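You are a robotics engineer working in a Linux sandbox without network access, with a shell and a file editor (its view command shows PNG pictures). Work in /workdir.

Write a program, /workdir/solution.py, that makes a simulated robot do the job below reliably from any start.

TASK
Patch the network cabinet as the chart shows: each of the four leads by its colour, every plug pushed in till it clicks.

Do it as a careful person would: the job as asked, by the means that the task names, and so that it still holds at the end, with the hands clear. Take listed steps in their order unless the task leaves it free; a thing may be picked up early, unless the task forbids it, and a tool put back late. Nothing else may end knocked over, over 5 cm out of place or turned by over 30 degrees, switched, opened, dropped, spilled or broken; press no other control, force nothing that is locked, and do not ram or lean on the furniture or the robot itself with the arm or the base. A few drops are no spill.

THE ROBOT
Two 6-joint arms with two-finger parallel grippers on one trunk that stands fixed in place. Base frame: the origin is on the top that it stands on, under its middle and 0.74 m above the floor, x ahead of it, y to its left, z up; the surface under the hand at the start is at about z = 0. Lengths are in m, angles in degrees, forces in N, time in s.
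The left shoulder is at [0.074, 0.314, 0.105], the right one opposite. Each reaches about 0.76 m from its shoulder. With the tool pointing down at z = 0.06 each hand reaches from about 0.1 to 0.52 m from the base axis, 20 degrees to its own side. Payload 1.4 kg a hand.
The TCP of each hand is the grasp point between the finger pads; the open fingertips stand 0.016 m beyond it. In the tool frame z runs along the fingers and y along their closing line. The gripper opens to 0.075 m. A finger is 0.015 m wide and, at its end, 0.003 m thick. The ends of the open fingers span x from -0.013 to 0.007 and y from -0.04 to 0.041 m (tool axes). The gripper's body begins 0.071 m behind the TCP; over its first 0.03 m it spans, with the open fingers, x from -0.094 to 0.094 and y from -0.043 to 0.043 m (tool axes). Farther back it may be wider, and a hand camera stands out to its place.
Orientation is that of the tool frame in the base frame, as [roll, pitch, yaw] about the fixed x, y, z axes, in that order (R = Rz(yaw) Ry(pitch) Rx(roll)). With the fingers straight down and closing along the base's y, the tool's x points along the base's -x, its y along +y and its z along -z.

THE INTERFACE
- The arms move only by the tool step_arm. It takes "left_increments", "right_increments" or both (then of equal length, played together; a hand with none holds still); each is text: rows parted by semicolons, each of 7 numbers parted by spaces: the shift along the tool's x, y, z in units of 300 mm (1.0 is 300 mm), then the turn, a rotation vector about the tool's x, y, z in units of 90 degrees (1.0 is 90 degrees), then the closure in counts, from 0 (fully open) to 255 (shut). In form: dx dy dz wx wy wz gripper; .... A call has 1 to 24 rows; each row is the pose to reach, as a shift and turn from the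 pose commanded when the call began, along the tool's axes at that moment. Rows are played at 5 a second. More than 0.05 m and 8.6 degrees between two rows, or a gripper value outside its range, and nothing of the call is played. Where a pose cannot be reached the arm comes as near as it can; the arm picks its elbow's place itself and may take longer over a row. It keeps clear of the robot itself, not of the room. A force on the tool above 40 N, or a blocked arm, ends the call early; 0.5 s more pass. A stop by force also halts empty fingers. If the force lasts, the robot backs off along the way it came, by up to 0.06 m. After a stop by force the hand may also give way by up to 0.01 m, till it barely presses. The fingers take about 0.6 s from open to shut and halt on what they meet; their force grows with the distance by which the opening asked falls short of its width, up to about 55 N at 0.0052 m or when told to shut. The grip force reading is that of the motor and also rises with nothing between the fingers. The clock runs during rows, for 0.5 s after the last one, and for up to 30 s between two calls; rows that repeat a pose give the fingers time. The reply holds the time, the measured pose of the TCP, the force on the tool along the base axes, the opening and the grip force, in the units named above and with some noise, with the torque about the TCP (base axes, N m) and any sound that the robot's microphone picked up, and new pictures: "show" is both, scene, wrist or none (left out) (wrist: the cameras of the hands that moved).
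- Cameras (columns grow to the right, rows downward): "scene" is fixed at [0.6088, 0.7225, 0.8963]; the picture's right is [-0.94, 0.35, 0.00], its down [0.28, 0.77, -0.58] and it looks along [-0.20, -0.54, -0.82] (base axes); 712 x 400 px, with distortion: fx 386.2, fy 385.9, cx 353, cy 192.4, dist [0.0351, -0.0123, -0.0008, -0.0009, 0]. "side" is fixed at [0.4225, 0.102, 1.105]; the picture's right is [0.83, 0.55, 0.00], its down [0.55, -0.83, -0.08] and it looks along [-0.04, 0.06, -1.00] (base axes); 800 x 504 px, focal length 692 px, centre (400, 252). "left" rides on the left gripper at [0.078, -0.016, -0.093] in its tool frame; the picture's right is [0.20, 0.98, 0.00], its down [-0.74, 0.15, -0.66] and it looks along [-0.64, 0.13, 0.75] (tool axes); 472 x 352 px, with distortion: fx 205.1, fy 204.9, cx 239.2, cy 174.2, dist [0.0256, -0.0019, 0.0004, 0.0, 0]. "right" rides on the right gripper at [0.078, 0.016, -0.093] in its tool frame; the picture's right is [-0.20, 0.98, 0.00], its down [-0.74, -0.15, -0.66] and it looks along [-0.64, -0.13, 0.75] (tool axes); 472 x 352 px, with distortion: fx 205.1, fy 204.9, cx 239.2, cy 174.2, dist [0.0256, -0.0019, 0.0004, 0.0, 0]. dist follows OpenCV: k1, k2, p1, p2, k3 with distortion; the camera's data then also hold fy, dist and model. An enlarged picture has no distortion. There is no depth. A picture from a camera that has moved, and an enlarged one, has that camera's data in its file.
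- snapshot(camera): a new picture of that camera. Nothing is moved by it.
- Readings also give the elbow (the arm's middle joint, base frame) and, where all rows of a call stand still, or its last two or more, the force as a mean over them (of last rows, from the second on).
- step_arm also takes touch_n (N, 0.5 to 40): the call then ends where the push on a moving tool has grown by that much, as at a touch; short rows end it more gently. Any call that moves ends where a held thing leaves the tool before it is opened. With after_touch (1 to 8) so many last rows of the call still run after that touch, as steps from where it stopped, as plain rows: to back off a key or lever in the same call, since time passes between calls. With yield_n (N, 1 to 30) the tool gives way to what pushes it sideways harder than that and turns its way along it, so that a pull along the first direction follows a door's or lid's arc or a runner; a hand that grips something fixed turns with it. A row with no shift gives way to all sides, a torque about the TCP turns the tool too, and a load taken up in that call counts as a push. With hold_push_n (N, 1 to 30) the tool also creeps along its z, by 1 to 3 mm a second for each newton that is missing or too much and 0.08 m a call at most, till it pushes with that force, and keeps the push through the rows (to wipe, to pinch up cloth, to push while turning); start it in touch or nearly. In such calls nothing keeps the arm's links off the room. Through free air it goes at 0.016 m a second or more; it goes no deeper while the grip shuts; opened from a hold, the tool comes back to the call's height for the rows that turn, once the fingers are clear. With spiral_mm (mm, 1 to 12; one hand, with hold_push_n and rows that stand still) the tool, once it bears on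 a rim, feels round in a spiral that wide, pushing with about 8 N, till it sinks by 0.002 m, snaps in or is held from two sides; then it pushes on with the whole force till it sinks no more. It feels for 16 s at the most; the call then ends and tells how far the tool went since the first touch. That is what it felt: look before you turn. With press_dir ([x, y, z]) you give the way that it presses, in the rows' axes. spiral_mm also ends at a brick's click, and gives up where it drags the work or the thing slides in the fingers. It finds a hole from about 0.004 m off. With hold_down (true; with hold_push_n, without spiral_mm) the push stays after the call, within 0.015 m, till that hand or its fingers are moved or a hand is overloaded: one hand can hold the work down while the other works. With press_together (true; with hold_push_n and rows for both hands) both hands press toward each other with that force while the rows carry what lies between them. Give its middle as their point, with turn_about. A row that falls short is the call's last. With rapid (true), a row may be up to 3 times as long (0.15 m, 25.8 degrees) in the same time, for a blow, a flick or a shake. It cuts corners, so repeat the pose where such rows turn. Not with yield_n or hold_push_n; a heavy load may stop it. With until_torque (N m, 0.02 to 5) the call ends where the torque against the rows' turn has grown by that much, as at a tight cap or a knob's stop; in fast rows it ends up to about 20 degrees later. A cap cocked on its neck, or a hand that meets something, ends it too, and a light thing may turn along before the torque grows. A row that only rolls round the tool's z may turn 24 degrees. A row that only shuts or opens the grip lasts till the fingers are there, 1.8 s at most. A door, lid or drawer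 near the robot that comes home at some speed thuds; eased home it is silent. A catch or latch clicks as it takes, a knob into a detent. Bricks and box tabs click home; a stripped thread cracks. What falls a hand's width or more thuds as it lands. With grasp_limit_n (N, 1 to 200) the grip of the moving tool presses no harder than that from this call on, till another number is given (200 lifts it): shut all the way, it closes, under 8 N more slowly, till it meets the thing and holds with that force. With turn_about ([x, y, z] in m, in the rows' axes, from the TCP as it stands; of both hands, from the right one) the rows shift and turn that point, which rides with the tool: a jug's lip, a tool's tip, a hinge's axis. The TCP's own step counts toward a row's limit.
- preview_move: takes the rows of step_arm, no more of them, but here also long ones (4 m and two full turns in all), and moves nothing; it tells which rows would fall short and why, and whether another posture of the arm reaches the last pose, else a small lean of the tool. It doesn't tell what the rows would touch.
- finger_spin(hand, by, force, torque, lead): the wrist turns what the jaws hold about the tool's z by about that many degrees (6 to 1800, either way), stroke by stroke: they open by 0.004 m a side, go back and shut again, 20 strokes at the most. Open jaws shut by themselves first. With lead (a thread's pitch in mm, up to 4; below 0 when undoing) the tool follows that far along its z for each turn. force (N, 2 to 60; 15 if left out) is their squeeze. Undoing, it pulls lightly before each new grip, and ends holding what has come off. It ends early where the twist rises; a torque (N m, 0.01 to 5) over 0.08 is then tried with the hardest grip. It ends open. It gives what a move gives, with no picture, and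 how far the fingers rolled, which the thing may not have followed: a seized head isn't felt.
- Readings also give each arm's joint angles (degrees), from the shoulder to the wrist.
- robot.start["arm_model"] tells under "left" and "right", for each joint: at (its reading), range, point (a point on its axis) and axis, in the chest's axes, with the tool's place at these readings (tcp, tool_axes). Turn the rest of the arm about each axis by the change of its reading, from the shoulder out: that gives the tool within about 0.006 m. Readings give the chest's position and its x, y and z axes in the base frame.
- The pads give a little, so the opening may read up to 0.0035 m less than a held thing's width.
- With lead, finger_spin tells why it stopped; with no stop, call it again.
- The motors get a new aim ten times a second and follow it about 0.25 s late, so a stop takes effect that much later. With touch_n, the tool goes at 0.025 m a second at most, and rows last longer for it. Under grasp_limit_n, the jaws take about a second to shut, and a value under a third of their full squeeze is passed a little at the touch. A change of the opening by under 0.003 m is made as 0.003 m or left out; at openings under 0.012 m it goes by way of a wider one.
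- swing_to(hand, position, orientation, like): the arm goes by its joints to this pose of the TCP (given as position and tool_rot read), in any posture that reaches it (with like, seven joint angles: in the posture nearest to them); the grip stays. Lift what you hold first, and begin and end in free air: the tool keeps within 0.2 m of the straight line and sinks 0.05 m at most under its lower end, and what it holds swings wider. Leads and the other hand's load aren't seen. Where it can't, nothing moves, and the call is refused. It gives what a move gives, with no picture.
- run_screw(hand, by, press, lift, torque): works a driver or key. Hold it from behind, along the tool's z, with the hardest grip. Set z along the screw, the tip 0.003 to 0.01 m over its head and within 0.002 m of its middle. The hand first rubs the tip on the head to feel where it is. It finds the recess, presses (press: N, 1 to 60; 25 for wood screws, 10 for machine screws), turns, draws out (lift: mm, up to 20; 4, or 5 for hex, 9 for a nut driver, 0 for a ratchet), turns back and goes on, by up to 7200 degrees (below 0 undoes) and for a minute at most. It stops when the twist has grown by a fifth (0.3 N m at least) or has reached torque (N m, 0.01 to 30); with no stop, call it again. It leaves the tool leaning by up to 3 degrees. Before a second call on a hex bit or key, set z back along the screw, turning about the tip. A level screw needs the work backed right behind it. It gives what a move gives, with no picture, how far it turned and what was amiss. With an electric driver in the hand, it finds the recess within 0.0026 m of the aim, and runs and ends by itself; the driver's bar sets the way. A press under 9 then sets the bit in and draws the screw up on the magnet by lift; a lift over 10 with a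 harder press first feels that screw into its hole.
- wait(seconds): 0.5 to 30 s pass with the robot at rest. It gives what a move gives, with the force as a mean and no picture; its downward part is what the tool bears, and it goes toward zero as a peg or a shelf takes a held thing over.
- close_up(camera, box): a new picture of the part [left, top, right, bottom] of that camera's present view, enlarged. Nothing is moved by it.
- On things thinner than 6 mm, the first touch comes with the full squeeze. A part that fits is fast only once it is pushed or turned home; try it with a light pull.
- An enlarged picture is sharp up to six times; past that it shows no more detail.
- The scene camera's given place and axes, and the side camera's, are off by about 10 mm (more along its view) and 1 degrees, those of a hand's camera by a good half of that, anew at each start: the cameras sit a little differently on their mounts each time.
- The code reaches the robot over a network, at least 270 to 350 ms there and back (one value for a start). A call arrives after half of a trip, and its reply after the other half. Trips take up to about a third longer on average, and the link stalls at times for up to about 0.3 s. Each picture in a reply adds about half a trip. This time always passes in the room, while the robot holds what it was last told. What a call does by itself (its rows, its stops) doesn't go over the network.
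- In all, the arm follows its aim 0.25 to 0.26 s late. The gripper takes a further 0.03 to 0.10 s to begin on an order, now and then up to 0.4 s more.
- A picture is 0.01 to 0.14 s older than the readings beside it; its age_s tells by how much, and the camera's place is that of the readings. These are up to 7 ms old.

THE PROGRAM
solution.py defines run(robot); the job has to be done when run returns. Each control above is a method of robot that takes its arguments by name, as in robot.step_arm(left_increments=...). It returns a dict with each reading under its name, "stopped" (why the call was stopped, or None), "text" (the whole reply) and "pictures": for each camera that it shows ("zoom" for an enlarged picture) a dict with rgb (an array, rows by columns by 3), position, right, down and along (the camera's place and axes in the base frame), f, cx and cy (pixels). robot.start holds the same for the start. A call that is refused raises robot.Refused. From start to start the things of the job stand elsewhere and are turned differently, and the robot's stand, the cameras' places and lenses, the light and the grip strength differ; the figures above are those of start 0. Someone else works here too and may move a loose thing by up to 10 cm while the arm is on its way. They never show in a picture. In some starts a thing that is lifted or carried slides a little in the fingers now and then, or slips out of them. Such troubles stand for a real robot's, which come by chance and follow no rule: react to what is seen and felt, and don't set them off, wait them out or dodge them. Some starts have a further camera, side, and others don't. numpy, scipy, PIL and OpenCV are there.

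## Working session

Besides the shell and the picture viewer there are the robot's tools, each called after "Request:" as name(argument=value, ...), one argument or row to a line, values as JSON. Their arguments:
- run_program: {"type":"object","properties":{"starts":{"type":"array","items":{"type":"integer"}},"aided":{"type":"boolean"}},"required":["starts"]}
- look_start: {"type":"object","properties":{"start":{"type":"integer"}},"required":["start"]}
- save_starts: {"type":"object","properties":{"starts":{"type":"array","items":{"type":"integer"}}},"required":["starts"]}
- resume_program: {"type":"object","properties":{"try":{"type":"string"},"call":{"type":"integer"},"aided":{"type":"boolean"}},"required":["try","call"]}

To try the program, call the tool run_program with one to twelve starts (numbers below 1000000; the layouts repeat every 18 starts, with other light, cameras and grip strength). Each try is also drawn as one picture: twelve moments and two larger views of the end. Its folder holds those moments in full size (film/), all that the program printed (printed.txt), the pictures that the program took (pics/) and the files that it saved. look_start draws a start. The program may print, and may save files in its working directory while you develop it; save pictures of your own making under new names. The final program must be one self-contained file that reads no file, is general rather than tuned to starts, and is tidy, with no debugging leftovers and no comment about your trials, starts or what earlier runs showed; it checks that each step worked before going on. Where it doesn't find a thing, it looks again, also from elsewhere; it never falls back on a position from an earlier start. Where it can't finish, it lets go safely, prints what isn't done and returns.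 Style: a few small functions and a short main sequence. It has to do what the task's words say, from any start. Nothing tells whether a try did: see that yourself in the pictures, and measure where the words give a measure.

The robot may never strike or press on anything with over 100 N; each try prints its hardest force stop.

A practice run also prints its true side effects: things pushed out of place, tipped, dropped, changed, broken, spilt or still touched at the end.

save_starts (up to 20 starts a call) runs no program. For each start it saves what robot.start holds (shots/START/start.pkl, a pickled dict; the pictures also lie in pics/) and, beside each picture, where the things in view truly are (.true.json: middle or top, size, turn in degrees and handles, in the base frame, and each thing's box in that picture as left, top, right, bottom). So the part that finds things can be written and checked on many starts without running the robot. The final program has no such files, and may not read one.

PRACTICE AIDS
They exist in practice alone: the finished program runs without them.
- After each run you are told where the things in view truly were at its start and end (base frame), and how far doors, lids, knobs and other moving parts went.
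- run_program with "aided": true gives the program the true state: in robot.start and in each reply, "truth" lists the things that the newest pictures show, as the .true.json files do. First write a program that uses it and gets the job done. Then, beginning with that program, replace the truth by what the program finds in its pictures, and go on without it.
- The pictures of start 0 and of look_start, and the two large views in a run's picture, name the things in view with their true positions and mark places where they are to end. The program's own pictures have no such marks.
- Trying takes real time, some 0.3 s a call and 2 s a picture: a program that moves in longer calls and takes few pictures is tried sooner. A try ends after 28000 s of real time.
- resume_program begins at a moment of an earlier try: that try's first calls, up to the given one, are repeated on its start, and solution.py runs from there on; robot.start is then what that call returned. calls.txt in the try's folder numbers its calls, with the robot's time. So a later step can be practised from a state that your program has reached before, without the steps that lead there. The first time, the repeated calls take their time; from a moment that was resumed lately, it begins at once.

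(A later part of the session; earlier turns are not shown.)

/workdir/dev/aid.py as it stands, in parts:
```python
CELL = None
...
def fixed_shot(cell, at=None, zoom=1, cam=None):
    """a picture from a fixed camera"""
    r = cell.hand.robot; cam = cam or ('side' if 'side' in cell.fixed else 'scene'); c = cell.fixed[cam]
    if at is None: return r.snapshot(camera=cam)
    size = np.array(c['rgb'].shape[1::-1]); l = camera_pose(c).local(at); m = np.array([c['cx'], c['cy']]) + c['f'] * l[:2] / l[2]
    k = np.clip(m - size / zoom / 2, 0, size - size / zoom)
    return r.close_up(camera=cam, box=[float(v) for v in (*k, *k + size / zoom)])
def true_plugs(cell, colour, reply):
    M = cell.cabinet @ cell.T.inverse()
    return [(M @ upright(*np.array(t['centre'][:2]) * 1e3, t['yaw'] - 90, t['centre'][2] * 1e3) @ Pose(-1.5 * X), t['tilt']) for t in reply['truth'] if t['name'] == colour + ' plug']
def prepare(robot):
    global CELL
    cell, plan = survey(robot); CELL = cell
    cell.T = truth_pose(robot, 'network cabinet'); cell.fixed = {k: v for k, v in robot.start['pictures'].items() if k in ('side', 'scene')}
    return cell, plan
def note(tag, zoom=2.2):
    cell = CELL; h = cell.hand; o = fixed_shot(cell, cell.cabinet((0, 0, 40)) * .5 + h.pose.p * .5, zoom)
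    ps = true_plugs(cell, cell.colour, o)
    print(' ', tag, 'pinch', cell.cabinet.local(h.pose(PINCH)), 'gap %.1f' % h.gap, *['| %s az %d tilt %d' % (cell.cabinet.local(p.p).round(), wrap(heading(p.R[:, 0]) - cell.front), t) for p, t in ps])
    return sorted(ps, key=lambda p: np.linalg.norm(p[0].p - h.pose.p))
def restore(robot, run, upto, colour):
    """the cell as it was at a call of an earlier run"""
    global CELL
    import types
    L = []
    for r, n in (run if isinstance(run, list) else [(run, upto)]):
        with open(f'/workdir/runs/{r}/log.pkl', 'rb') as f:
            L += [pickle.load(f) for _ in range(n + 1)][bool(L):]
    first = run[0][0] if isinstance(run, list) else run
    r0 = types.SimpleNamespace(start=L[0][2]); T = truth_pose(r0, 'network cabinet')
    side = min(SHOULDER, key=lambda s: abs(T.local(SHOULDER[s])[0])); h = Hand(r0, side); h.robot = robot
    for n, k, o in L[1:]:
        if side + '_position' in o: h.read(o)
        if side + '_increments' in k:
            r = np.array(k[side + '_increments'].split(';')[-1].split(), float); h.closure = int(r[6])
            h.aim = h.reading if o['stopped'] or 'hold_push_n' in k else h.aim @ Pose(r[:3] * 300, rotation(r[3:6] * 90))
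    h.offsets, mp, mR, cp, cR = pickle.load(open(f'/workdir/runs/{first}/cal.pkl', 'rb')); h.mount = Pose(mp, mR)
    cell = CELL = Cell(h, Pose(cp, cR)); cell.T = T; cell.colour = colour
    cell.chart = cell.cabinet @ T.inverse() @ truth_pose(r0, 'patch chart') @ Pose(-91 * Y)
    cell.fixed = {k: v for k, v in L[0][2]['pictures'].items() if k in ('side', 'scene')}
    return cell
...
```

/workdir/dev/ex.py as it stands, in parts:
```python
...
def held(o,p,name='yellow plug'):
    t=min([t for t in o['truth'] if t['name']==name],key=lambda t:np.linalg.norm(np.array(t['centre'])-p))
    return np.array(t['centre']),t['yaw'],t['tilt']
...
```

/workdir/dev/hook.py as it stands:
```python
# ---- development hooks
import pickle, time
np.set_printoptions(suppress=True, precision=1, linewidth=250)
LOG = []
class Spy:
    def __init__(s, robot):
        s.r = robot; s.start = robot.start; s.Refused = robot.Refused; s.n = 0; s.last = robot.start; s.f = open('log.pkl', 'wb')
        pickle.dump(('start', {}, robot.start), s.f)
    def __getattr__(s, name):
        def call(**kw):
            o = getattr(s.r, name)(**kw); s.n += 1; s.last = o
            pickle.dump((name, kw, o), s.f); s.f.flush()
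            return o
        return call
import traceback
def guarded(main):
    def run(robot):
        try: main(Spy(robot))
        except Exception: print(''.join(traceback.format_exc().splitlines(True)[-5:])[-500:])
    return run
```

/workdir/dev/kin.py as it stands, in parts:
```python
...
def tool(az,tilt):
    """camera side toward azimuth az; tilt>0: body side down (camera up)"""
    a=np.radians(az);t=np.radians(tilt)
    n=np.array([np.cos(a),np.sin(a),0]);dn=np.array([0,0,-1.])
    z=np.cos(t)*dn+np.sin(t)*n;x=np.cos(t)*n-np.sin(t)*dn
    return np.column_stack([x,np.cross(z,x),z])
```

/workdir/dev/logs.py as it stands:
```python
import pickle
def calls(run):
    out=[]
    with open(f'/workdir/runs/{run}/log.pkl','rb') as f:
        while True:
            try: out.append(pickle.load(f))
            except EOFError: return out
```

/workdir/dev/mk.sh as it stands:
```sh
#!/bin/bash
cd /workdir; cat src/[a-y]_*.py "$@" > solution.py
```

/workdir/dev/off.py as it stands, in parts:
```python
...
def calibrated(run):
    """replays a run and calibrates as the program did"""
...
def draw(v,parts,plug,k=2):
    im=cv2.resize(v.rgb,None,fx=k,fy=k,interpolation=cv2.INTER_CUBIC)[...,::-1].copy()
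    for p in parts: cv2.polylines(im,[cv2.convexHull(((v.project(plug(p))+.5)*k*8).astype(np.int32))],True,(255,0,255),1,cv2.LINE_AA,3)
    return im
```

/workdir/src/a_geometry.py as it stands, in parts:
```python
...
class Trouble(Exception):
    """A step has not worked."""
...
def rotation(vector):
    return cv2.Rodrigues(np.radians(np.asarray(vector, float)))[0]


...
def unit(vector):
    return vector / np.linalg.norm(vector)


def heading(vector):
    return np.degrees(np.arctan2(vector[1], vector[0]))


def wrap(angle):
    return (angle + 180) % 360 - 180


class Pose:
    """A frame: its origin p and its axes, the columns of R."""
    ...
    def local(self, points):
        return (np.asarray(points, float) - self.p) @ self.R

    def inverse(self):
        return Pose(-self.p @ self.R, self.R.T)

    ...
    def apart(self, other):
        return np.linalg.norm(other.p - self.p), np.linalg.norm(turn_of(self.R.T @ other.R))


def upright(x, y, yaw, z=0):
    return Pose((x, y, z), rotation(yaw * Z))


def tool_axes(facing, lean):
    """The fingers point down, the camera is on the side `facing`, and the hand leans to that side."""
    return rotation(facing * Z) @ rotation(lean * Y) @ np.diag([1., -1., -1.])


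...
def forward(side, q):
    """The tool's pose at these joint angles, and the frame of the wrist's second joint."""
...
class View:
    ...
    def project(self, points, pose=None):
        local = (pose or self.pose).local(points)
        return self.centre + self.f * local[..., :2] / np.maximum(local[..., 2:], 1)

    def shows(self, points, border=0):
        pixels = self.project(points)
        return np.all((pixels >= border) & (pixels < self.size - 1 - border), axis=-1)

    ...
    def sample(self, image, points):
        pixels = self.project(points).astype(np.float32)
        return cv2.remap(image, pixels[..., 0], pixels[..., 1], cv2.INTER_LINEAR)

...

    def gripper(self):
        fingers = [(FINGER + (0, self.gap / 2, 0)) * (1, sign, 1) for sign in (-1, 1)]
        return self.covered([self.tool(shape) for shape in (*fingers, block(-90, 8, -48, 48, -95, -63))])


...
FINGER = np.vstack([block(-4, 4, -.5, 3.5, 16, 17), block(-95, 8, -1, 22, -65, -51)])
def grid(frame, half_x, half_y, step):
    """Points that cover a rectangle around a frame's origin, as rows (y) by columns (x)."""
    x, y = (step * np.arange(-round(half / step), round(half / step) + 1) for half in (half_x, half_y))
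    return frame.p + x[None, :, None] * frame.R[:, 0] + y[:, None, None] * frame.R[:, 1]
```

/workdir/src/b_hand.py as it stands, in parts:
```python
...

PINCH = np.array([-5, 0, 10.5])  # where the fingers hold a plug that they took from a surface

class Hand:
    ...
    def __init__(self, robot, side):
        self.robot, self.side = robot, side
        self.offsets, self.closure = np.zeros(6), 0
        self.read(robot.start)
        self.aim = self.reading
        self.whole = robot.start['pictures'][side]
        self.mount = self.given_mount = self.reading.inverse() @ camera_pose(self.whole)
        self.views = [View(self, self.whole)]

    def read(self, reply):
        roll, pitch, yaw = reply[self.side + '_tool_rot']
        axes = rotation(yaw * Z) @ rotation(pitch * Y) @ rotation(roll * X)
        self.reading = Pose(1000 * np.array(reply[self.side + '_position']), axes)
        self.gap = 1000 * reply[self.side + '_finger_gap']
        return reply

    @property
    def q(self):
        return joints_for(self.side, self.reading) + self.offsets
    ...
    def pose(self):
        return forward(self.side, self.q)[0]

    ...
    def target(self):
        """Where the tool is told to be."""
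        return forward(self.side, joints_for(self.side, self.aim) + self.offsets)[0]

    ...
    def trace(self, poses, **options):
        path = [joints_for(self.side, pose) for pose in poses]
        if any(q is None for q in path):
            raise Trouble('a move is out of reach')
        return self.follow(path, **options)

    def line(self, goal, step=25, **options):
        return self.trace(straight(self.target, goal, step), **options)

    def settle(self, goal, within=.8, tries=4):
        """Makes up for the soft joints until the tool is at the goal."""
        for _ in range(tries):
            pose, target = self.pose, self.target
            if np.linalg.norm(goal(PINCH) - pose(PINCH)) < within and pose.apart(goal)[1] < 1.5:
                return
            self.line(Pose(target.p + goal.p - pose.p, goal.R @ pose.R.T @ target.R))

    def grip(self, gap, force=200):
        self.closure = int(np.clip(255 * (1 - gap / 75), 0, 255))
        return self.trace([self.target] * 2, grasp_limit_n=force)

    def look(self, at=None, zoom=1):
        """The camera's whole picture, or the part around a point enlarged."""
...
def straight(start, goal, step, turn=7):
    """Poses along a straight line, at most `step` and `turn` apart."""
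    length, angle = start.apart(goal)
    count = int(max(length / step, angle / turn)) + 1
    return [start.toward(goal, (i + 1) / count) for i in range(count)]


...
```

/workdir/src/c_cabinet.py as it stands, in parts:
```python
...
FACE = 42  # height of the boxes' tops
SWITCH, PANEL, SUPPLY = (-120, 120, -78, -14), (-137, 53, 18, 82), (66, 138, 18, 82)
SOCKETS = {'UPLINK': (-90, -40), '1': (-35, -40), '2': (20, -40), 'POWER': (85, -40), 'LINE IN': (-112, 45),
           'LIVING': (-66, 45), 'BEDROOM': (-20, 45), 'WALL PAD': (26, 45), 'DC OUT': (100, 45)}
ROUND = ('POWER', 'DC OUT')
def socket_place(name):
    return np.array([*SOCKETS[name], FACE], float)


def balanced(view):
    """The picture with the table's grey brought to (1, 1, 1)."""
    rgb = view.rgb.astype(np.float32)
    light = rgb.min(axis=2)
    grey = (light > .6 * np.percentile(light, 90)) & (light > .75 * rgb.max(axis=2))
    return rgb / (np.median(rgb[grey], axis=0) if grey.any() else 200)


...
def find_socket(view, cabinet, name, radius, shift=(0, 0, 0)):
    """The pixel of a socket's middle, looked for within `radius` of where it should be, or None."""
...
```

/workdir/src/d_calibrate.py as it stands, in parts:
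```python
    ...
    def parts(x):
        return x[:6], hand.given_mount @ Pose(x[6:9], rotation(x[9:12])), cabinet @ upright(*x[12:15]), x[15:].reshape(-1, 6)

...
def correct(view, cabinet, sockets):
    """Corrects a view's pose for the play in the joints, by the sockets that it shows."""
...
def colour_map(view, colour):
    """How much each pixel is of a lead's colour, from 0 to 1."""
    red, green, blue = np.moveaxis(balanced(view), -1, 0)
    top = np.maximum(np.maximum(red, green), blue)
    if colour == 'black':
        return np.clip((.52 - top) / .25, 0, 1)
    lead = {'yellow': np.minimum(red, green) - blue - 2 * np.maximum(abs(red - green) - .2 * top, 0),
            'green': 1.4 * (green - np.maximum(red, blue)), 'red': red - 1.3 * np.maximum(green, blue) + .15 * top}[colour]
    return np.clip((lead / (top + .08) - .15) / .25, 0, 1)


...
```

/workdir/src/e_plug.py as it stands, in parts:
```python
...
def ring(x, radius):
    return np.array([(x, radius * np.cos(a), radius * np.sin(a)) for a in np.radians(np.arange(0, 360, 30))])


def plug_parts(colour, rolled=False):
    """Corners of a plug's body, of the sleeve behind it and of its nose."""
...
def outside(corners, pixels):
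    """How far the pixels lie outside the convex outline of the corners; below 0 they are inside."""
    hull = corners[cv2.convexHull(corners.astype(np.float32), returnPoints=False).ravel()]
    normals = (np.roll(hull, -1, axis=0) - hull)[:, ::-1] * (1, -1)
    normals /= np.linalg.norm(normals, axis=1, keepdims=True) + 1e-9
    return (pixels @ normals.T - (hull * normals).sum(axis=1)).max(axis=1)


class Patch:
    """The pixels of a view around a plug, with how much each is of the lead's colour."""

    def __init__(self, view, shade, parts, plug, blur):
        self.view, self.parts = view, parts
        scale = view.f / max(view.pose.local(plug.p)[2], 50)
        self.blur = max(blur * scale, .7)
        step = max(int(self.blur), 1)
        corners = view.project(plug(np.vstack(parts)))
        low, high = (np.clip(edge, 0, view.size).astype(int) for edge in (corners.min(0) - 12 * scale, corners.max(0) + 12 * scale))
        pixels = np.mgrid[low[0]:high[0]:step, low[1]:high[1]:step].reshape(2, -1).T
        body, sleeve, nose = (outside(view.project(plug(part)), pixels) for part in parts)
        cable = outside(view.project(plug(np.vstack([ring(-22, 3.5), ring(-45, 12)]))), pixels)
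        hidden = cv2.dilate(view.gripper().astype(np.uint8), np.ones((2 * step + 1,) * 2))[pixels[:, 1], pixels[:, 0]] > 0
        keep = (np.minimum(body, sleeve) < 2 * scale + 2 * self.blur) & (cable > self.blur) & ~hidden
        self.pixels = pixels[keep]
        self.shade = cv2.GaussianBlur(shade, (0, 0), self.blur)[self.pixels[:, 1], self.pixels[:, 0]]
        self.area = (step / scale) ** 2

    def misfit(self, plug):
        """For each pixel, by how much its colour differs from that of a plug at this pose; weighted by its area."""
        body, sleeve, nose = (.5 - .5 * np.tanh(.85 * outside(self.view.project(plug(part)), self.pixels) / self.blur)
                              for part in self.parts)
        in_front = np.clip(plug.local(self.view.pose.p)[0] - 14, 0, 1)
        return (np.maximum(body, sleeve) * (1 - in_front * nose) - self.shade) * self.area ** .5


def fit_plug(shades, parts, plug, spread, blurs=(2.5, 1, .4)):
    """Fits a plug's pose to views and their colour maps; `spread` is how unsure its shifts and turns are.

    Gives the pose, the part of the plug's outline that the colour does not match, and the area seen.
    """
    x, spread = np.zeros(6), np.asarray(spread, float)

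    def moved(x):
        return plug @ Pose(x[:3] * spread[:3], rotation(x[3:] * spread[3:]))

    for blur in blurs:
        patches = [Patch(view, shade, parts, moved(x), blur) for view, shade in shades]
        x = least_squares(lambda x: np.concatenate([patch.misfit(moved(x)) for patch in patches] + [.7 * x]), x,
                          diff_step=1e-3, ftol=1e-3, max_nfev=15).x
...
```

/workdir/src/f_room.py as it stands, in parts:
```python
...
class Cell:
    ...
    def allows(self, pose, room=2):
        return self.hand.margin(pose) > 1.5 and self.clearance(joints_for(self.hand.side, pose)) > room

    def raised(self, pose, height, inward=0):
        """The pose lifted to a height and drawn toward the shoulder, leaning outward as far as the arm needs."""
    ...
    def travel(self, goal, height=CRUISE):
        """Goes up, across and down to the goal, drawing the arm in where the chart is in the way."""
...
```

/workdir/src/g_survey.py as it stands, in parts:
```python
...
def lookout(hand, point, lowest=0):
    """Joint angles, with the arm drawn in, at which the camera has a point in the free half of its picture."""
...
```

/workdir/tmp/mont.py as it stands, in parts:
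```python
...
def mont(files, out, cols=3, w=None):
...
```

View /workdir/tmp/m.png

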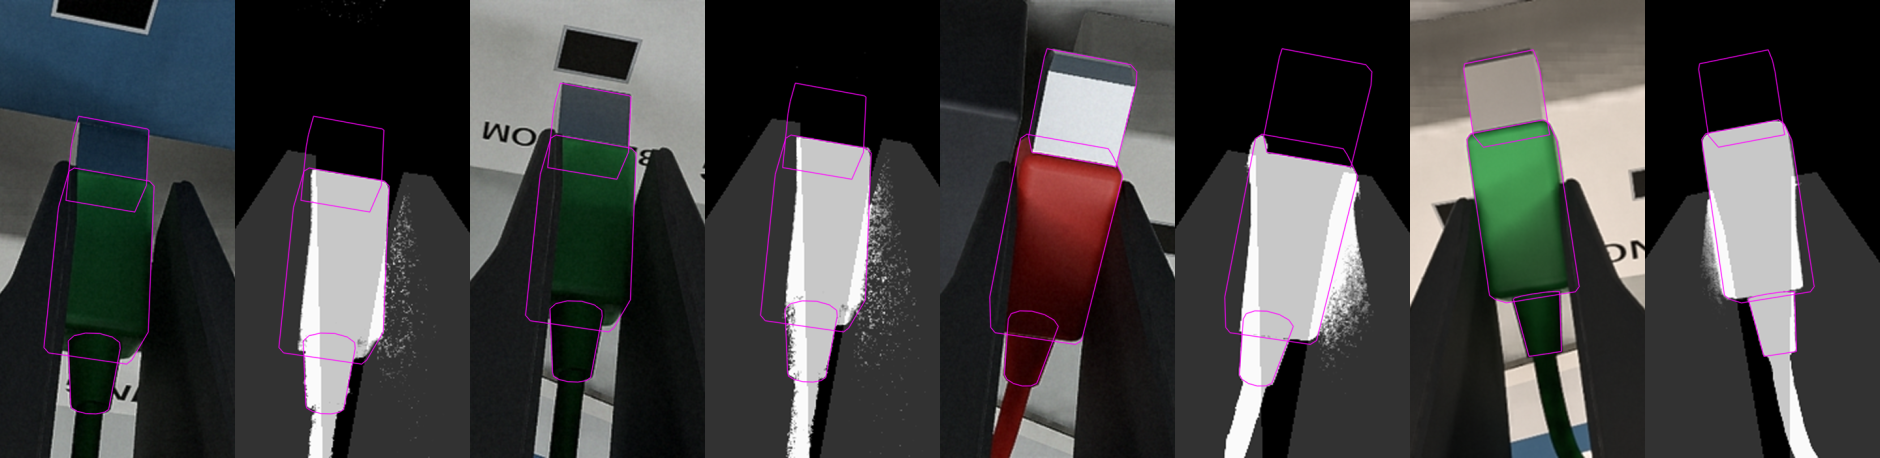

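```bash
cd /workdir && python3 - <<'EOF'
s=open('/workdir/src/a_geometry.py').read()
s=s.replace('''    def gripper(self):
        fingers = [(FINGER + (0, self.gap / 2, 0)) * (1, sign, 1) for sign in (-1, 1)]
''','''    def gripper(self, far_finger=True):
        near = np.sign(self.hand.mount.p[1])
        fingers = [(FINGER + (0, self.gap / 2, 0)) * (1, sign, 1) for sign in (near, -near)[:1 + far_finger]]
''')
open('/workdir/src/a_geometry.py','w').write(s)
s=open('/workdir/src/d_calibrate.py').read()
s=s.replace("(lead / (top + .08) - .15) / .25","(lead / (top + .15) - .15) / .22")
open('/workdir/src/d_calibrate.py','w').write(s)
s=open('/workdir/src/b_hand.py').read()
s=s.replace("PINCH = np.array([-5, 0, 10.5])","PINCH = np.array([-2, 0, 11])")
s=s.replace('''            if np.linalg.norm(goal(PINCH) - pose(PINCH)) < within and pose.apart(goal)[1] < 1.5:
                return
''','''            if np.linalg.norm(goal(PINCH) - pose(PINCH)) < within and pose.apart(goal)[1] < 1.5:
                return
            if pose.apart(target)[0] > 14:
                raise Trouble('the hand is held up by something')
''')
s=s.replace("        return reply\n\n    @property\n    def q","        self.clicked |= bool(reply.get('heard')) and 'thud' not in str(reply['heard'])\n        return reply\n\n    @property\n    def q")
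s=s.replace("self.offsets, self.closure = np.zeros(6), 0","self.offsets, self.closure, self.clicked = np.zeros(6), 0, False")
open('/workdir/src/b_hand.py','w').write(s)
s=open('/workdir/src/e_plug.py').read()
i=s.index('class Patch')
s=s[:i]+'''class Patch:
    """The pixels of a view around a plug, with how much each is of the lead's colour."""

    def __init__(self, view, shade, hidden, parts, plug, blur):
        self.view, self.parts = view, parts
        scale = view.f / max(view.pose.local(plug.p)[2], 50)
        self.blur = max(blur * scale, .7)
        step = max(int(self.blur), 1)
        corners = view.project(plug(np.vstack(parts)))
        low, high = (np.clip(edge, 0, view.size).astype(int) for edge in (corners.min(0) - 12 * scale, corners.max(0) + 12 * scale))
        pixels = np.mgrid[low[0]:high[0]:step, low[1]:high[1]:step].reshape(2, -1).T
        body, sleeve = (outside(view.project(plug(part)), pixels) for part in parts[:2])
        cable = outside(view.project(plug(np.vstack([ring(-23, 3), ring(-45, 12)]))), pixels)
        keep = (np.minimum(body, sleeve) < 2 * scale + 2 * self.blur) & (cable > self.blur) & ~hidden[pixels[:, 1], pixels[:, 0]]
        self.pixels = pixels[keep]
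        seen, free = (cv2.GaussianBlur(each.astype(np.float32), (0, 0), self.blur) for each in (shade * ~hidden, ~hidden))
        self.shade = (seen / (free + 1e-6))[self.pixels[:, 1], self.pixels[:, 0]]
        self.area = (step / scale) ** 2

    def misfit(self, plug):
        """For each pixel, by how much its colour differs from that of a plug at this pose; weighted by its area."""
        body, sleeve, nose = (.5 - .5 * np.tanh(.85 * outside(self.view.project(plug(part)), self.pixels) / self.blur)
                              for part in self.parts)
        in_front = np.clip(plug.local(self.view.pose.p)[0] - 14, 0, 1)
        return (np.maximum(body, sleeve) * (1 - in_front * nose) - self.shade) * self.area ** .5


def fit_plug(sights, parts, plug, spread, blurs=(4, 2, 1, .4), also=lambda plug: []):
    """Fits a plug's pose to (view, colour map, hidden mask) triples; `spread` is how unsure its shifts and turns are.

    Gives the pose, the area that the colour does not match, and the area seen.
    """
    x, spread = np.zeros(6), np.asarray(spread, float)

    def moved(x):
        return plug @ Pose(x[:3] * spread[:3], rotation(x[3:] * spread[3:]))

    for blur in blurs:
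        patches = [Patch(*sight, parts, moved(x), blur) for sight in sights]
        x = least_squares(lambda x: np.concatenate([*(patch.misfit(moved(x)) for patch in patches), .5 * x, also(moved(x))]),
                          x, ftol=1e-3, max_nfev=15).x
    return (moved(x), sum((patch.misfit(moved(x)) ** 2).sum() for patch in patches),
            sum(len(patch.pixels) * patch.area for patch in patches))


def nose_end(view, plug, parts):
    """The point where the nose's side that faces the camera ends, and the pixel of the first edge along that side."""
    nose = parts[2]
    level = nose[:, 2].max() * np.sign(plug.local(view.pose.p)[2])
    end = np.array([nose[abs(nose[:, 2]) > abs(level) - .01, 0].max(), 0, level])
    start = 15.5 + 2.5 * max(-plug.local(view.pose.p)[0], 0) / abs(plug.local(view.pose.p)[2])
    strip = plug(grid(Pose((start + 9, 0, level)), 9, .45 * nose[:, 1].max(), .1))
    profile = view.sample(np.log(view.rgb.astype(np.float32) + 25), strip).mean(axis=0)
    change = np.linalg.norm(2 * profile[11:-5] - 2 * profile[5:-11] - profile[16:] + profile[10:-6] - profile[6:-10] + profile[:-16], axis=1)
    edges = np.nonzero(change > max(.16, .25 * change.max()))[0]
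    if not len(edges):
        return end, None
    steps = np.linalg.norm(profile[4:] - profile[:-4], axis=1)[edges[0] + 2:edges[0] + 14]
    return end, view.project(strip[len(strip) // 2, edges[0] + 4 + steps.argmax()])


def fit_held(view, colour, parts):
    """The pose in the tool's frame of the plug between the fingers, or None."""
    sights, spread = [(view, colour_map(view, colour), view.gripper(colour == 'black'))], (6, .5, 6, .7, 15, .7)
    starts = [view.tool @ Pose(PINCH, rotation((angle - 90) * Y)) @ Pose(7 * X) for angle in (20, 50, 85)]
    plug, wrong, area = min((fit_plug(sights, parts, start, spread) for start in starts), key=lambda fit: fit[1] / (fit[2] + 1))
    if area < 150 or wrong > .03 * area:
        return None
    end, pixel = nose_end(view, plug, parts)
    if pixel is not None and plug.local(view.pose.p)[0] < 30:
        plug = fit_plug(sights, parts, plug, spread, (.6, .25), lambda plug: (view.project(plug(end)) - pixel)[1:] * 700 / view.f)[0]
    return view.tool.inverse() @ plug
'''
open('/workdir/src/e_plug.py','w').write(s)
EOF
cat >> dev/off.py <<'EOF'
def droop_(held): return heading(held.R[[2,0],0])
EOF
cat > tmp/t9.py <<'EOF'
exec(open('/workdir/dev/off.py').read())
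import time
ims=[]
for run,col,idx,true in (('017_start2','green',1,90),('017_start2','green',2,20),('017_start2','green',3,20),('017_start2','red',8,74),('015_start5','green',2,46),('015_start5','green',3,46),('015_start2','green',2,45),('015_start2','green',3,45)):
    L,h,V,cab,T=calibrated(run);v=[v for v in V if v.f>500][idx];parts=plug_parts(col);t=time.time()
    d=fit_held(v,col,parts)
    if d is None: print(true,None);continue
    print(true,'%.1f'%droop_(d),d.p,'%.1fs'%(time.time()-t));im=draw(v,parts,v.tool@d);e,px=nose_end(v,v.tool@d,parts)
    if px is not None: cv2.circle(im,tuple((2*px+1).astype(int)),4,(0,0,255),-1)
    ims.append(im[:,300:660])
mont(ims,'tmp/m.png',8,235)
EOF
python3 tmp/t9.py
```

```text
90 92.0 [-0.5  0.3  9.7] 0.5s
20 16.7 [-15.6   0.5  18.5] 0.8s
20 23.2 [-16.5   0.7  19.2] 0.9s
74 81.0 [-3.9  0.1  9.7] 0.4s
46 48.6 [-4.3 -1.1 21.4] 1.0s
46 49.0 [-4.6 -1.  21.9] 1.0s
45 46.8 [-5.4  1.1 22.2] 1.1s
45 54.8 [-4.2  0.6 20.8] 1.1s
```

View /workdir/tmp/m.png

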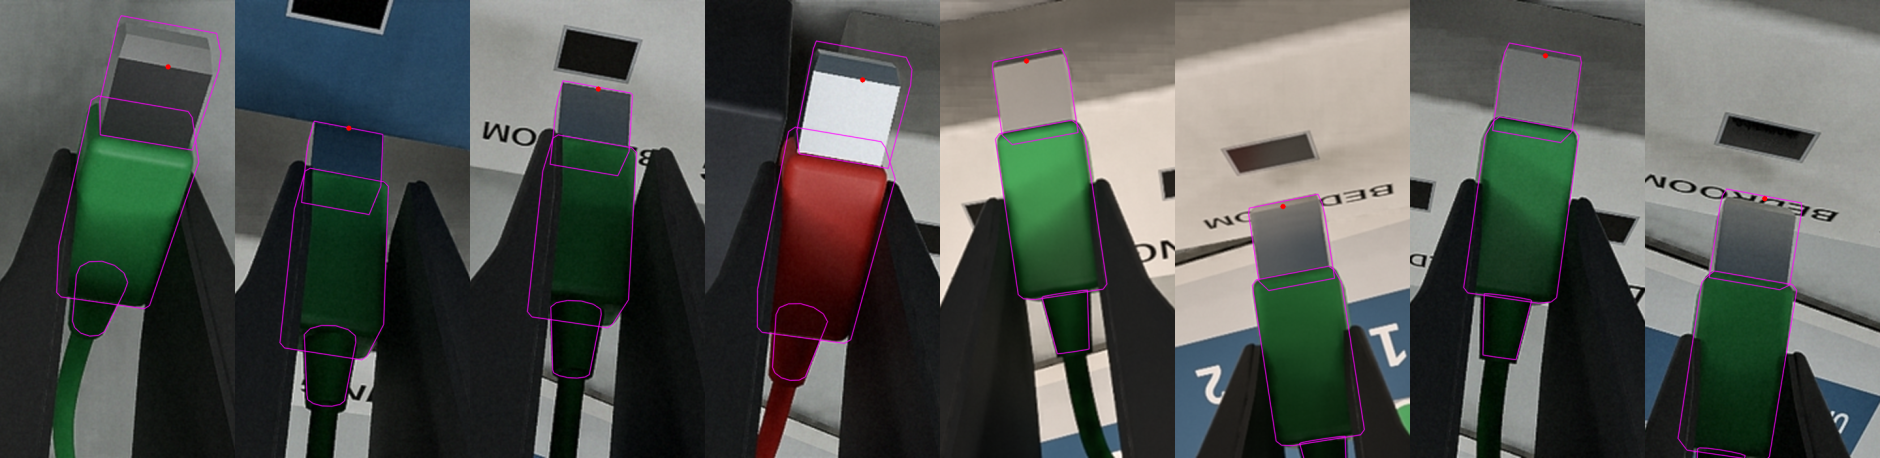

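```bash
cd /workdir && python3 - <<'EOF'
s=open('/workdir/src/e_plug.py').read()
s=s.replace('''def fit_held(view, colour, parts):
    """The pose in the tool's frame of the plug between the fingers, or None."""
    sights, spread = [(view, colour_map(view, colour), view.gripper(colour == 'black'))], (6, .5, 6, .7, 15, .7)
''','''def sight(view, colour):
    """The view, its colour map, and the mask of where the fingers hide a plug or cannot be told from it."""
    return view, colour_map(view, colour), view.gripper(False) | view.gripper() & (balanced(view).max(axis=2) < .45)


def fit_held(view, colour, parts, nose_shows=True):
    """The pose in the tool's frame of the plug between the fingers, or None."""
    sights, spread = [sight(view, colour)], (6, .5, 6, .7, 15, .7)
''').replace("    if pixel is not None and plug","    if nose_shows and pixel is not None and plug")
open('/workdir/src/e_plug.py','w').write(s)
EOF
cat > src/h_handle.py <<'EOF'


# ------------------------------------------------------------------ handling a plug

LIGHT, FIRM = 4, 50  # grips: a plug can turn in the light one
GRIP_AT = np.array([-7, 0, 0])  # the point of a plug that is pinched


def pinching(point, axes):
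    """The tool's pose with its pinch at a point."""
    return Pose(point - axes @ PINCH, axes)


def best_grasp(cell, plug, most=np.inf):
    """The cost and pose of the best grasp. Below a cost of 20 the camera is over the nose and the hand is about upright."""
    options = [(reverse / 4 + max(2.2 * lean, -lean / 2) + 1.2 * abs(aside) + abs(skew) / 2.5, reverse + skew, lean, aside)
               for reverse in (0, 180) for skew in (0, -14, 14, -28, 28) for lean in (0, -8, 6, -16, 14, -24, 22, 30, 40)
               for aside in (0, -8, 8, -16, 16)]
    for cost, turn, lean, aside in sorted(option for option in options if option[0] < most):
        facing = heading(plug.R[:, 0]) + turn
        grasp = pinching(plug(GRIP_AT), rotation(aside * upright(0, 0, facing).R[:, 0]) @ tool_axes(facing, lean))
        if cell.allows(grasp) and cell.allows(grasp + 22 * Z):
            return cost, grasp
    return np.inf, None


def take(cell, grasp):
    """Sets the fingers down around a plug, grips it lightly and lifts it."""
    hand = cell.hand
    hand.line(grasp + 14 * Z)
    hand.settle(grasp + 14 * Z, 1.2, 3)
    hand.line(hand.target + (-19 * Z), 5, touch_n=8)
    hand.line(Pose(hand.target.p * (1, 1, 0) + hand.pose.p[2] * Z, hand.target.R))
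    hand.grip(0, LIGHT)
    hand.line(hand.target + 20 * Z, 10)


class Held:
    """The plug between the fingers: its pose in the tool's frame, as last seen."""

    def __init__(self, hand, colour):
        self.hand, self.colour = hand, colour
        self.rolled = colour != 'black' and hand.gap < 13.2  # gripped by its broad faces
        self.parts = plug_parts(colour, self.rolled)
        self.measure()

    def measure(self, nose_shows=True):
        gap = self.hand.gap
        self.pose = 9 < gap < 16 and fit_held(self.hand.look(self.hand.pose((0, 0, 15)), 2.8), self.colour, self.parts, nose_shows)
        if not self.pose:
            raise Trouble('the plug is not in the hand')
        self.tip = self.pose(self.parts[2][:, 0].max() * X)
        self.angle = heading(self.pose.R[[2, 0], 0])  # from the fingers' direction toward the camera's side

    def tip_at(self, point, facing, tilt=0):
        """The tool's pose that has the plug's tip at a point and its nose `tilt` from straight down."""
        axes = tool_axes(facing, self.angle - tilt)
        return Pose(point - axes @ self.tip, axes)


def turn_nose_down(cell, held, u, beyond):
    """Sets the plug's tip against the back of the switch and carries the hand over it, `beyond` farther than upright."""
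    hand, back = cell.hand, cell.cabinet.R[:, 1]
    tilt = min(47, held.angle - 12)
    spot = cell.cabinet((u, SWITCH[3] + 4 + 2 * held.rolled, FACE - 12))
    start = held.tip_at(spot, cell.front, tilt)
    cell.travel(start + 12 * back + 22 * Z, 110)
    hand.settle(start + 12 * back + 22 * Z, 1.5)
    start = start + (hand.target.p - hand.pose.p)
    reach = start(PINCH) - start(held.tip)
    path = [hand.target, start]
    for part in (.25, .5, .75, 1):
        pinch = start(held.tip) + rotation(part * tilt * cell.cabinet.R[:, 0]) @ reach - beyond * part ** .5 * (back + .3 * Z)
        path.append(pinching(pinch, tool_axes(cell.front, 14 + (held.angle - tilt - 14) * (1 - part ** 2))))
    path += [path[-1] + (beyond + 6) * back, path[-1] + (beyond + 8) * back + 26 * Z]
    hand.trace(sum((straight(a, b, 4, 4) for a, b in zip(path, path[1:])), []))
    held.measure()


def locate_socket(cell, name):
    """Where the hand has to think the socket, by the sockets that its camera sees from here."""
    view, place = cell.hand.look(), cell.cabinet(socket_place(name))
    free = [each for each in SOCKETS if each not in cell.plugged and view.shows(cell.cabinet(socket_place(each)), 10)]
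    sockets = {each: find_socket(view, cell.cabinet, each, 6) for each in free}
    sockets = {each: pixel for each, pixel in sockets.items() if pixel is not None}
    if name not in sockets and len(sockets) < 2:
        raise Trouble('the socket is not to be seen')
    believed = view.tool
    correct(view, cell.cabinet, sockets)
    return believed(view.tool.local(place))


def press(hand, force, **options):
    """Pushes straight down and tells whether something has clicked."""
    hand.trace([hand.target] * 10, hold_push_n=force, press_dir=[float(part) for part in hand.aim.R.T @ -Z], **options)
    hand.aim = hand.reading
    return hand.clicked


def insert(cell, held, name):
    """Lines the upright plug up over its socket and pushes it in. Tells whether it has clicked."""
    hand, socket = cell.hand, cell.cabinet(socket_place(name))
    side = 90 * np.sign(SOCKETS[name][0])
    turns = (side, -side) if held.rolled else (0, side / 3, -side / 3) if name in ROUND else (0,)
    facings = [cell.front + turn for turn in turns if all(cell.allows(held.tip_at(socket + z * Z, cell.front + turn), -8) for z in (-12, 14))]
    if not facings:
        raise Trouble('the socket is out of reach')
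    hand.grip(0, FIRM)
    cell.travel(held.tip_at(socket + 13 * Z, facings[0]), 105)
    held.measure()
    hand.settle(held.tip_at(socket + 12 * Z, facings[0]), 2)
    socket = locate_socket(cell, name)
    note('hover', held, socket)
    hand.settle(held.tip_at(socket + 3 * Z, facings[0]), .7)
    hand.clicked = False
    hand.line(hand.target + (-9 * Z), 3, touch_n=5)
    note('touch', held, socket)
    press(hand, 26, spiral_mm=4)
    note('pushed', held, socket)
    return hand.clicked


def let_go(hand):
    hand.grip(30)
    hand.line(hand.target @ Pose(-35 * Z), 10)
EOF
python3 - <<'EOF'
s=open('/workdir/dev/aid.py').read()
i=s.index('def note(');j=s.index('def restore')
s=s[:i]+'''def note(tag, held=None, socket=None):
    cell = CELL; h = cell.hand; o = fixed_shot(cell, h.pose.p, 4)
    ps = sorted(true_plugs(cell, cell.colour, o), key=lambda p: np.linalg.norm(p[0].p - h.pose.p))
    out = [' ', tag]
    if held: out += ['held', held.pose.p, '%.0f' % held.angle, 'R' * held.rolled]
    if socket is not None: out += ['tip', cell.cabinet.R.T @ (h.pose(held.tip) - socket)]; h.look(socket + 8 * Z, 4)
    if ps:
        lean = np.degrees(np.arcsin(-unit(h.pose.R[:, 0] * (1, 1, 0)) @ h.pose.R[:, 2]))
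        out += ['| true', cell.cabinet.local(ps[0][0](1.5 * X)).round(), h.pose.local(ps[0][0](1.5 * X))[::2].round(), 'lean %.0f tilt %d' % (lean, ps[0][1])]
    print(*out, 'CLICK' * h.clicked)
'''+s[j:]
open('/workdir/dev/aid.py','w').write(s)
EOF
cat > dev/s4.py <<'EOF'
def table_fit(cell, colour, plug):
    s = [sight(cell.hand.look(plug.p, 2.5), colour)]; fits = []
    for flip in (0, 180):
        for rolled in (0, 1):
            fits.append(fit_plug(s, plug_parts(colour, rolled), plug @ upright(0, 0, flip), (10, 10, 3, 15, 8, 15)))
    p, e, a = min(fits, key=lambda f: f[1] / (f[2] + 1)); print('   fit %.1f/%d' % (e, a), cell.cabinet.local(p.p), 'az %d' % wrap(heading(p.R[:, 0]) - cell.front), 'pitch %d roll %d' % tuple(np.degrees(np.arcsin(p.R[2, :2]))), [round(f[1], 1) for f in fits])
    return p
def lead(cell, colour, u, names):
    h = cell.hand; cell.colour = colour
    for name in names:
        ps = [p for p, t in true_plugs(cell, colour, fixed_shot(cell)) if t > 30]
        plug = min(ps, key=lambda p: best_grasp(cell, p)[0])
        h.grip(32)
        if name == names[1]:
            cell.travel(forward(h.side, lookout(h, plug.p, 150))[0]); plug = table_fit(cell, colour, plug)
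        cost, grasp = best_grasp(cell, plug)
        print(colour, name, 'cost', cost)
        if cost > 20: return
        cell.travel(cell.raised(grasp + 35 * Z, 0)); plug = table_fit(cell, colour, plug)
        cost, grasp = best_grasp(cell, plug)
        take(cell, grasp); held = Held(h, colour); note('lifted', held)
        for beyond in (8, 12):
            turn_nose_down(cell, held, u, beyond); note('turned', held)
            if held.angle < 33: break
        ok = insert(cell, held, name); let_go(h)
        if not ok: return
        cell.plugged[name] = colour; h.clicked = False
        cell.travel(cell.raised(h.target, 160, 60)); fixed_shot(cell, cell.cabinet.p, 1.7); fixed_shot(cell, cell.cabinet.p, 2, 'scene')
@guarded
def run(robot):
    cell, plan = prepare(robot)
    for colour, u in (('green', -40), ('red', 60), ('yellow', -100), ('black', 100)):
        try: lead(cell, colour, u, plan[colour])
        except Trouble as t: print('TROUBLE', t); let_go(cell.hand)
EOF
dev/mk.sh dev/hook.py dev/aid.py dev/s4.py; python3 -c "import solution"
```

```text
(no output)
```

Request:
run_program(
  starts=[2],
  aided=true,
)

```text
start 2: the program ran to its end; ended at 256 s after 159 calls; force stops 0; side effects: none; picture: runs/019_start2/film.png
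truly, at the start (base frame, m): yellow lead middle [0.659, 0.252, 0.003]; yellow plug middle [0.589, 0.337, 0.006], turned -129.0 degrees; yellow plug middle [0.561, 0.303, 0.006], turned -129.0 degrees; green lead middle [0.554, 0.399, 0.003]; green plug middle [0.48, 0.479, 0.006], turned -130.0 degrees; green plug middle [0.452, 0.445, 0.006], turned -130.0 degrees; red lead middle [0.291, -0.029, 0.003]; red plug middle [0.206, 0.041, 0.006], turned -118.0 degrees; red plug middle [0.185, 0.002, 0.006], turned -118.0 degrees; black lead middle [0.188, -0.117, 0.003]; black plug middle [0.123, -0.03, 0.006], turned -132.0 degrees; black plug middle [0.094, -0.063, 0.006], turned -132.0 degrees; network cabinet middle [0.403, 0.156, 0.021], turned -119.0 degrees; patch chart middle [0.648, -0.027, 0.133], turned -145.0 degrees
truly, at the end (base frame, m): yellow lead middle [0.659, 0.252, 0.003]; yellow plug middle [0.589, 0.337, 0.006], turned -129.0 degrees; yellow plug middle [0.558, 0.3, 0.006], turned -127.0 degrees; green lead middle [0.503, 0.147, 0.058]; green plug middle [0.452, 0.152, 0.055], turned -118.0 degrees; green plug middle [0.397, 0.197, 0.048], turned -111.0 degrees; red lead middle [0.452, 0.015, 0.07]; red plug middle [0.434, 0.108, 0.065], turned -119.0 degrees; red plug middle [0.325, -0.002, 0.011], turned -93.0 degrees; black lead middle [0.188, -0.117, 0.003]; black plug middle [0.123, -0.03, 0.006], turned -132.0 degrees; black plug middle [0.094, -0.063, 0.006], turned -132.0 degrees; network cabinet middle [0.403, 0.156, 0.021], turned -119.0 degrees; patch chart middle [0.648, -0.027, 0.133], turned -145.0 degrees
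green BEDROOM cost 0.0
   fit 1.2/772 [-327.7  -82.1    4.5] az -11 pitch -1 roll 0 [np.float64(1.2), np.float64(7.9), np.float64(76.9), np.float64(77.2)]
  lifted held [ 6.8  0.4 11.9] 89  | true [-320.  -89.   24.] [11. 13.] lean -0 tilt 90 
  turned held [-3.1  1.1 25.3] 35  | true [-39.   0.  78.] [-1. 22.] lean 15 tilt 19 
  turned held [-7.3  0.9 25.8] 25  | true [-41.  -3.  77.] [-6. 24.] lean 14 tilt 9 
  hover held [-7.2  0.8 25.6] 25  tip [-1.4 -0.1 11.5] | true [-22.  43.  81.] [-5. 25.] lean 25 tilt 1 
  touch held [-7.2  0.8 25.6] 25  tip [-0.2  1.1 -4.5] | true [-20.  44.  66.] [-6. 24.] lean 25 tilt 2 
  pushed held [-7.2  0.8 25.6] 25  tip [ -2.2   3.  -16.4] | true [-21.  46.  55.] [-7. 24.] lean 27 tilt 1 CLICK
   fit 4.3/931 [-210.2  -15.3    5.2] az -45 pitch -12 roll -10 [np.float64(66.9), np.float64(65.7), np.float64(4.3), np.float64(4.4)]
green 1 cost 0.0
   fit 2.9/676 [-201.   -19.9    6. ] az -37 pitch -8 roll 3 [np.float64(12.1), np.float64(2.9), np.float64(90.9), np.float64(81.5)]
  lifted held [ 4.4  0.6 10.5] 81 R | true [-204.  -19.   25.] [ 7. 10.] lean -0 tilt 84 
  turned held [ 2.7  1.1 13.8] 72 R | true [-39.  -6.  84.] [ 6. 11.] lean 14 tilt 62 
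  turned held [-3.3  1.1 21.4] 37 R | true [-39.   1.  75.] [-1. 19.] lean 15 tilt 21 
TROUBLE the plug is not in the hand
red WALL PAD cost 0.0
   fit 1.3/782 [ 197.2 -118.2    3.4] az 0 pitch -1 roll 2 [np.float64(1.3), np.float64(5.7), np.float64(76.6), np.float64(78.5)]
  lifted held [ 5.1  0.2 11.4] 89  | true [ 198. -116.   24.] [ 3. 10.] lean -0 tilt 90 
  turned held [-0.8  0.1 18.5] 49  | true [58. -1. 77.] [-1. 20.] lean 14 tilt 36 
  turned held [-7.2  0.2 21.5] 20  | true [59.  2. 73.] [-8. 23.] lean 14 tilt 7 
  hover held [-8.8  0.5 22.5] 37  tip [-0.2  0.1  8.3] | true [25. 44. 76.] [-6. 25.] lean 36 tilt 16 
  touch held [-8.8  0.5 22.5] 37  tip [ 0.6  0.2 -1.5] | true [26. 44. 67.] [-7. 24.] lean 37 tilt 17 
  pushed held [-8.8  0.5 22.5] 37  tip [ 1.1 -2.1 -6.7] | true [26. 40. 62.] [-7. 24.] lean 41 tilt 16 
yellow LINE IN cost 9.6
   fit 1.3/772 [-216.5   78.9    6.6] az -10 pitch -1 roll 1 [np.float64(1.3), np.float64(10.6), np.float64(83.7), np.float64(76.3)]
TROUBLE a move is out of reach
    return self.trace(straight(self.target, goal, step), **options)
           ~~~~~~~~~~^^^^^^^^^^^^^^^^^^^^^^^^^^^^^^^^^^^^^^^^^^^^^^
  File "solution.py", line 251, in trace
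    raise Trouble('a move is out of reach')
<run_path>.Trouble: a move is out of reach
```

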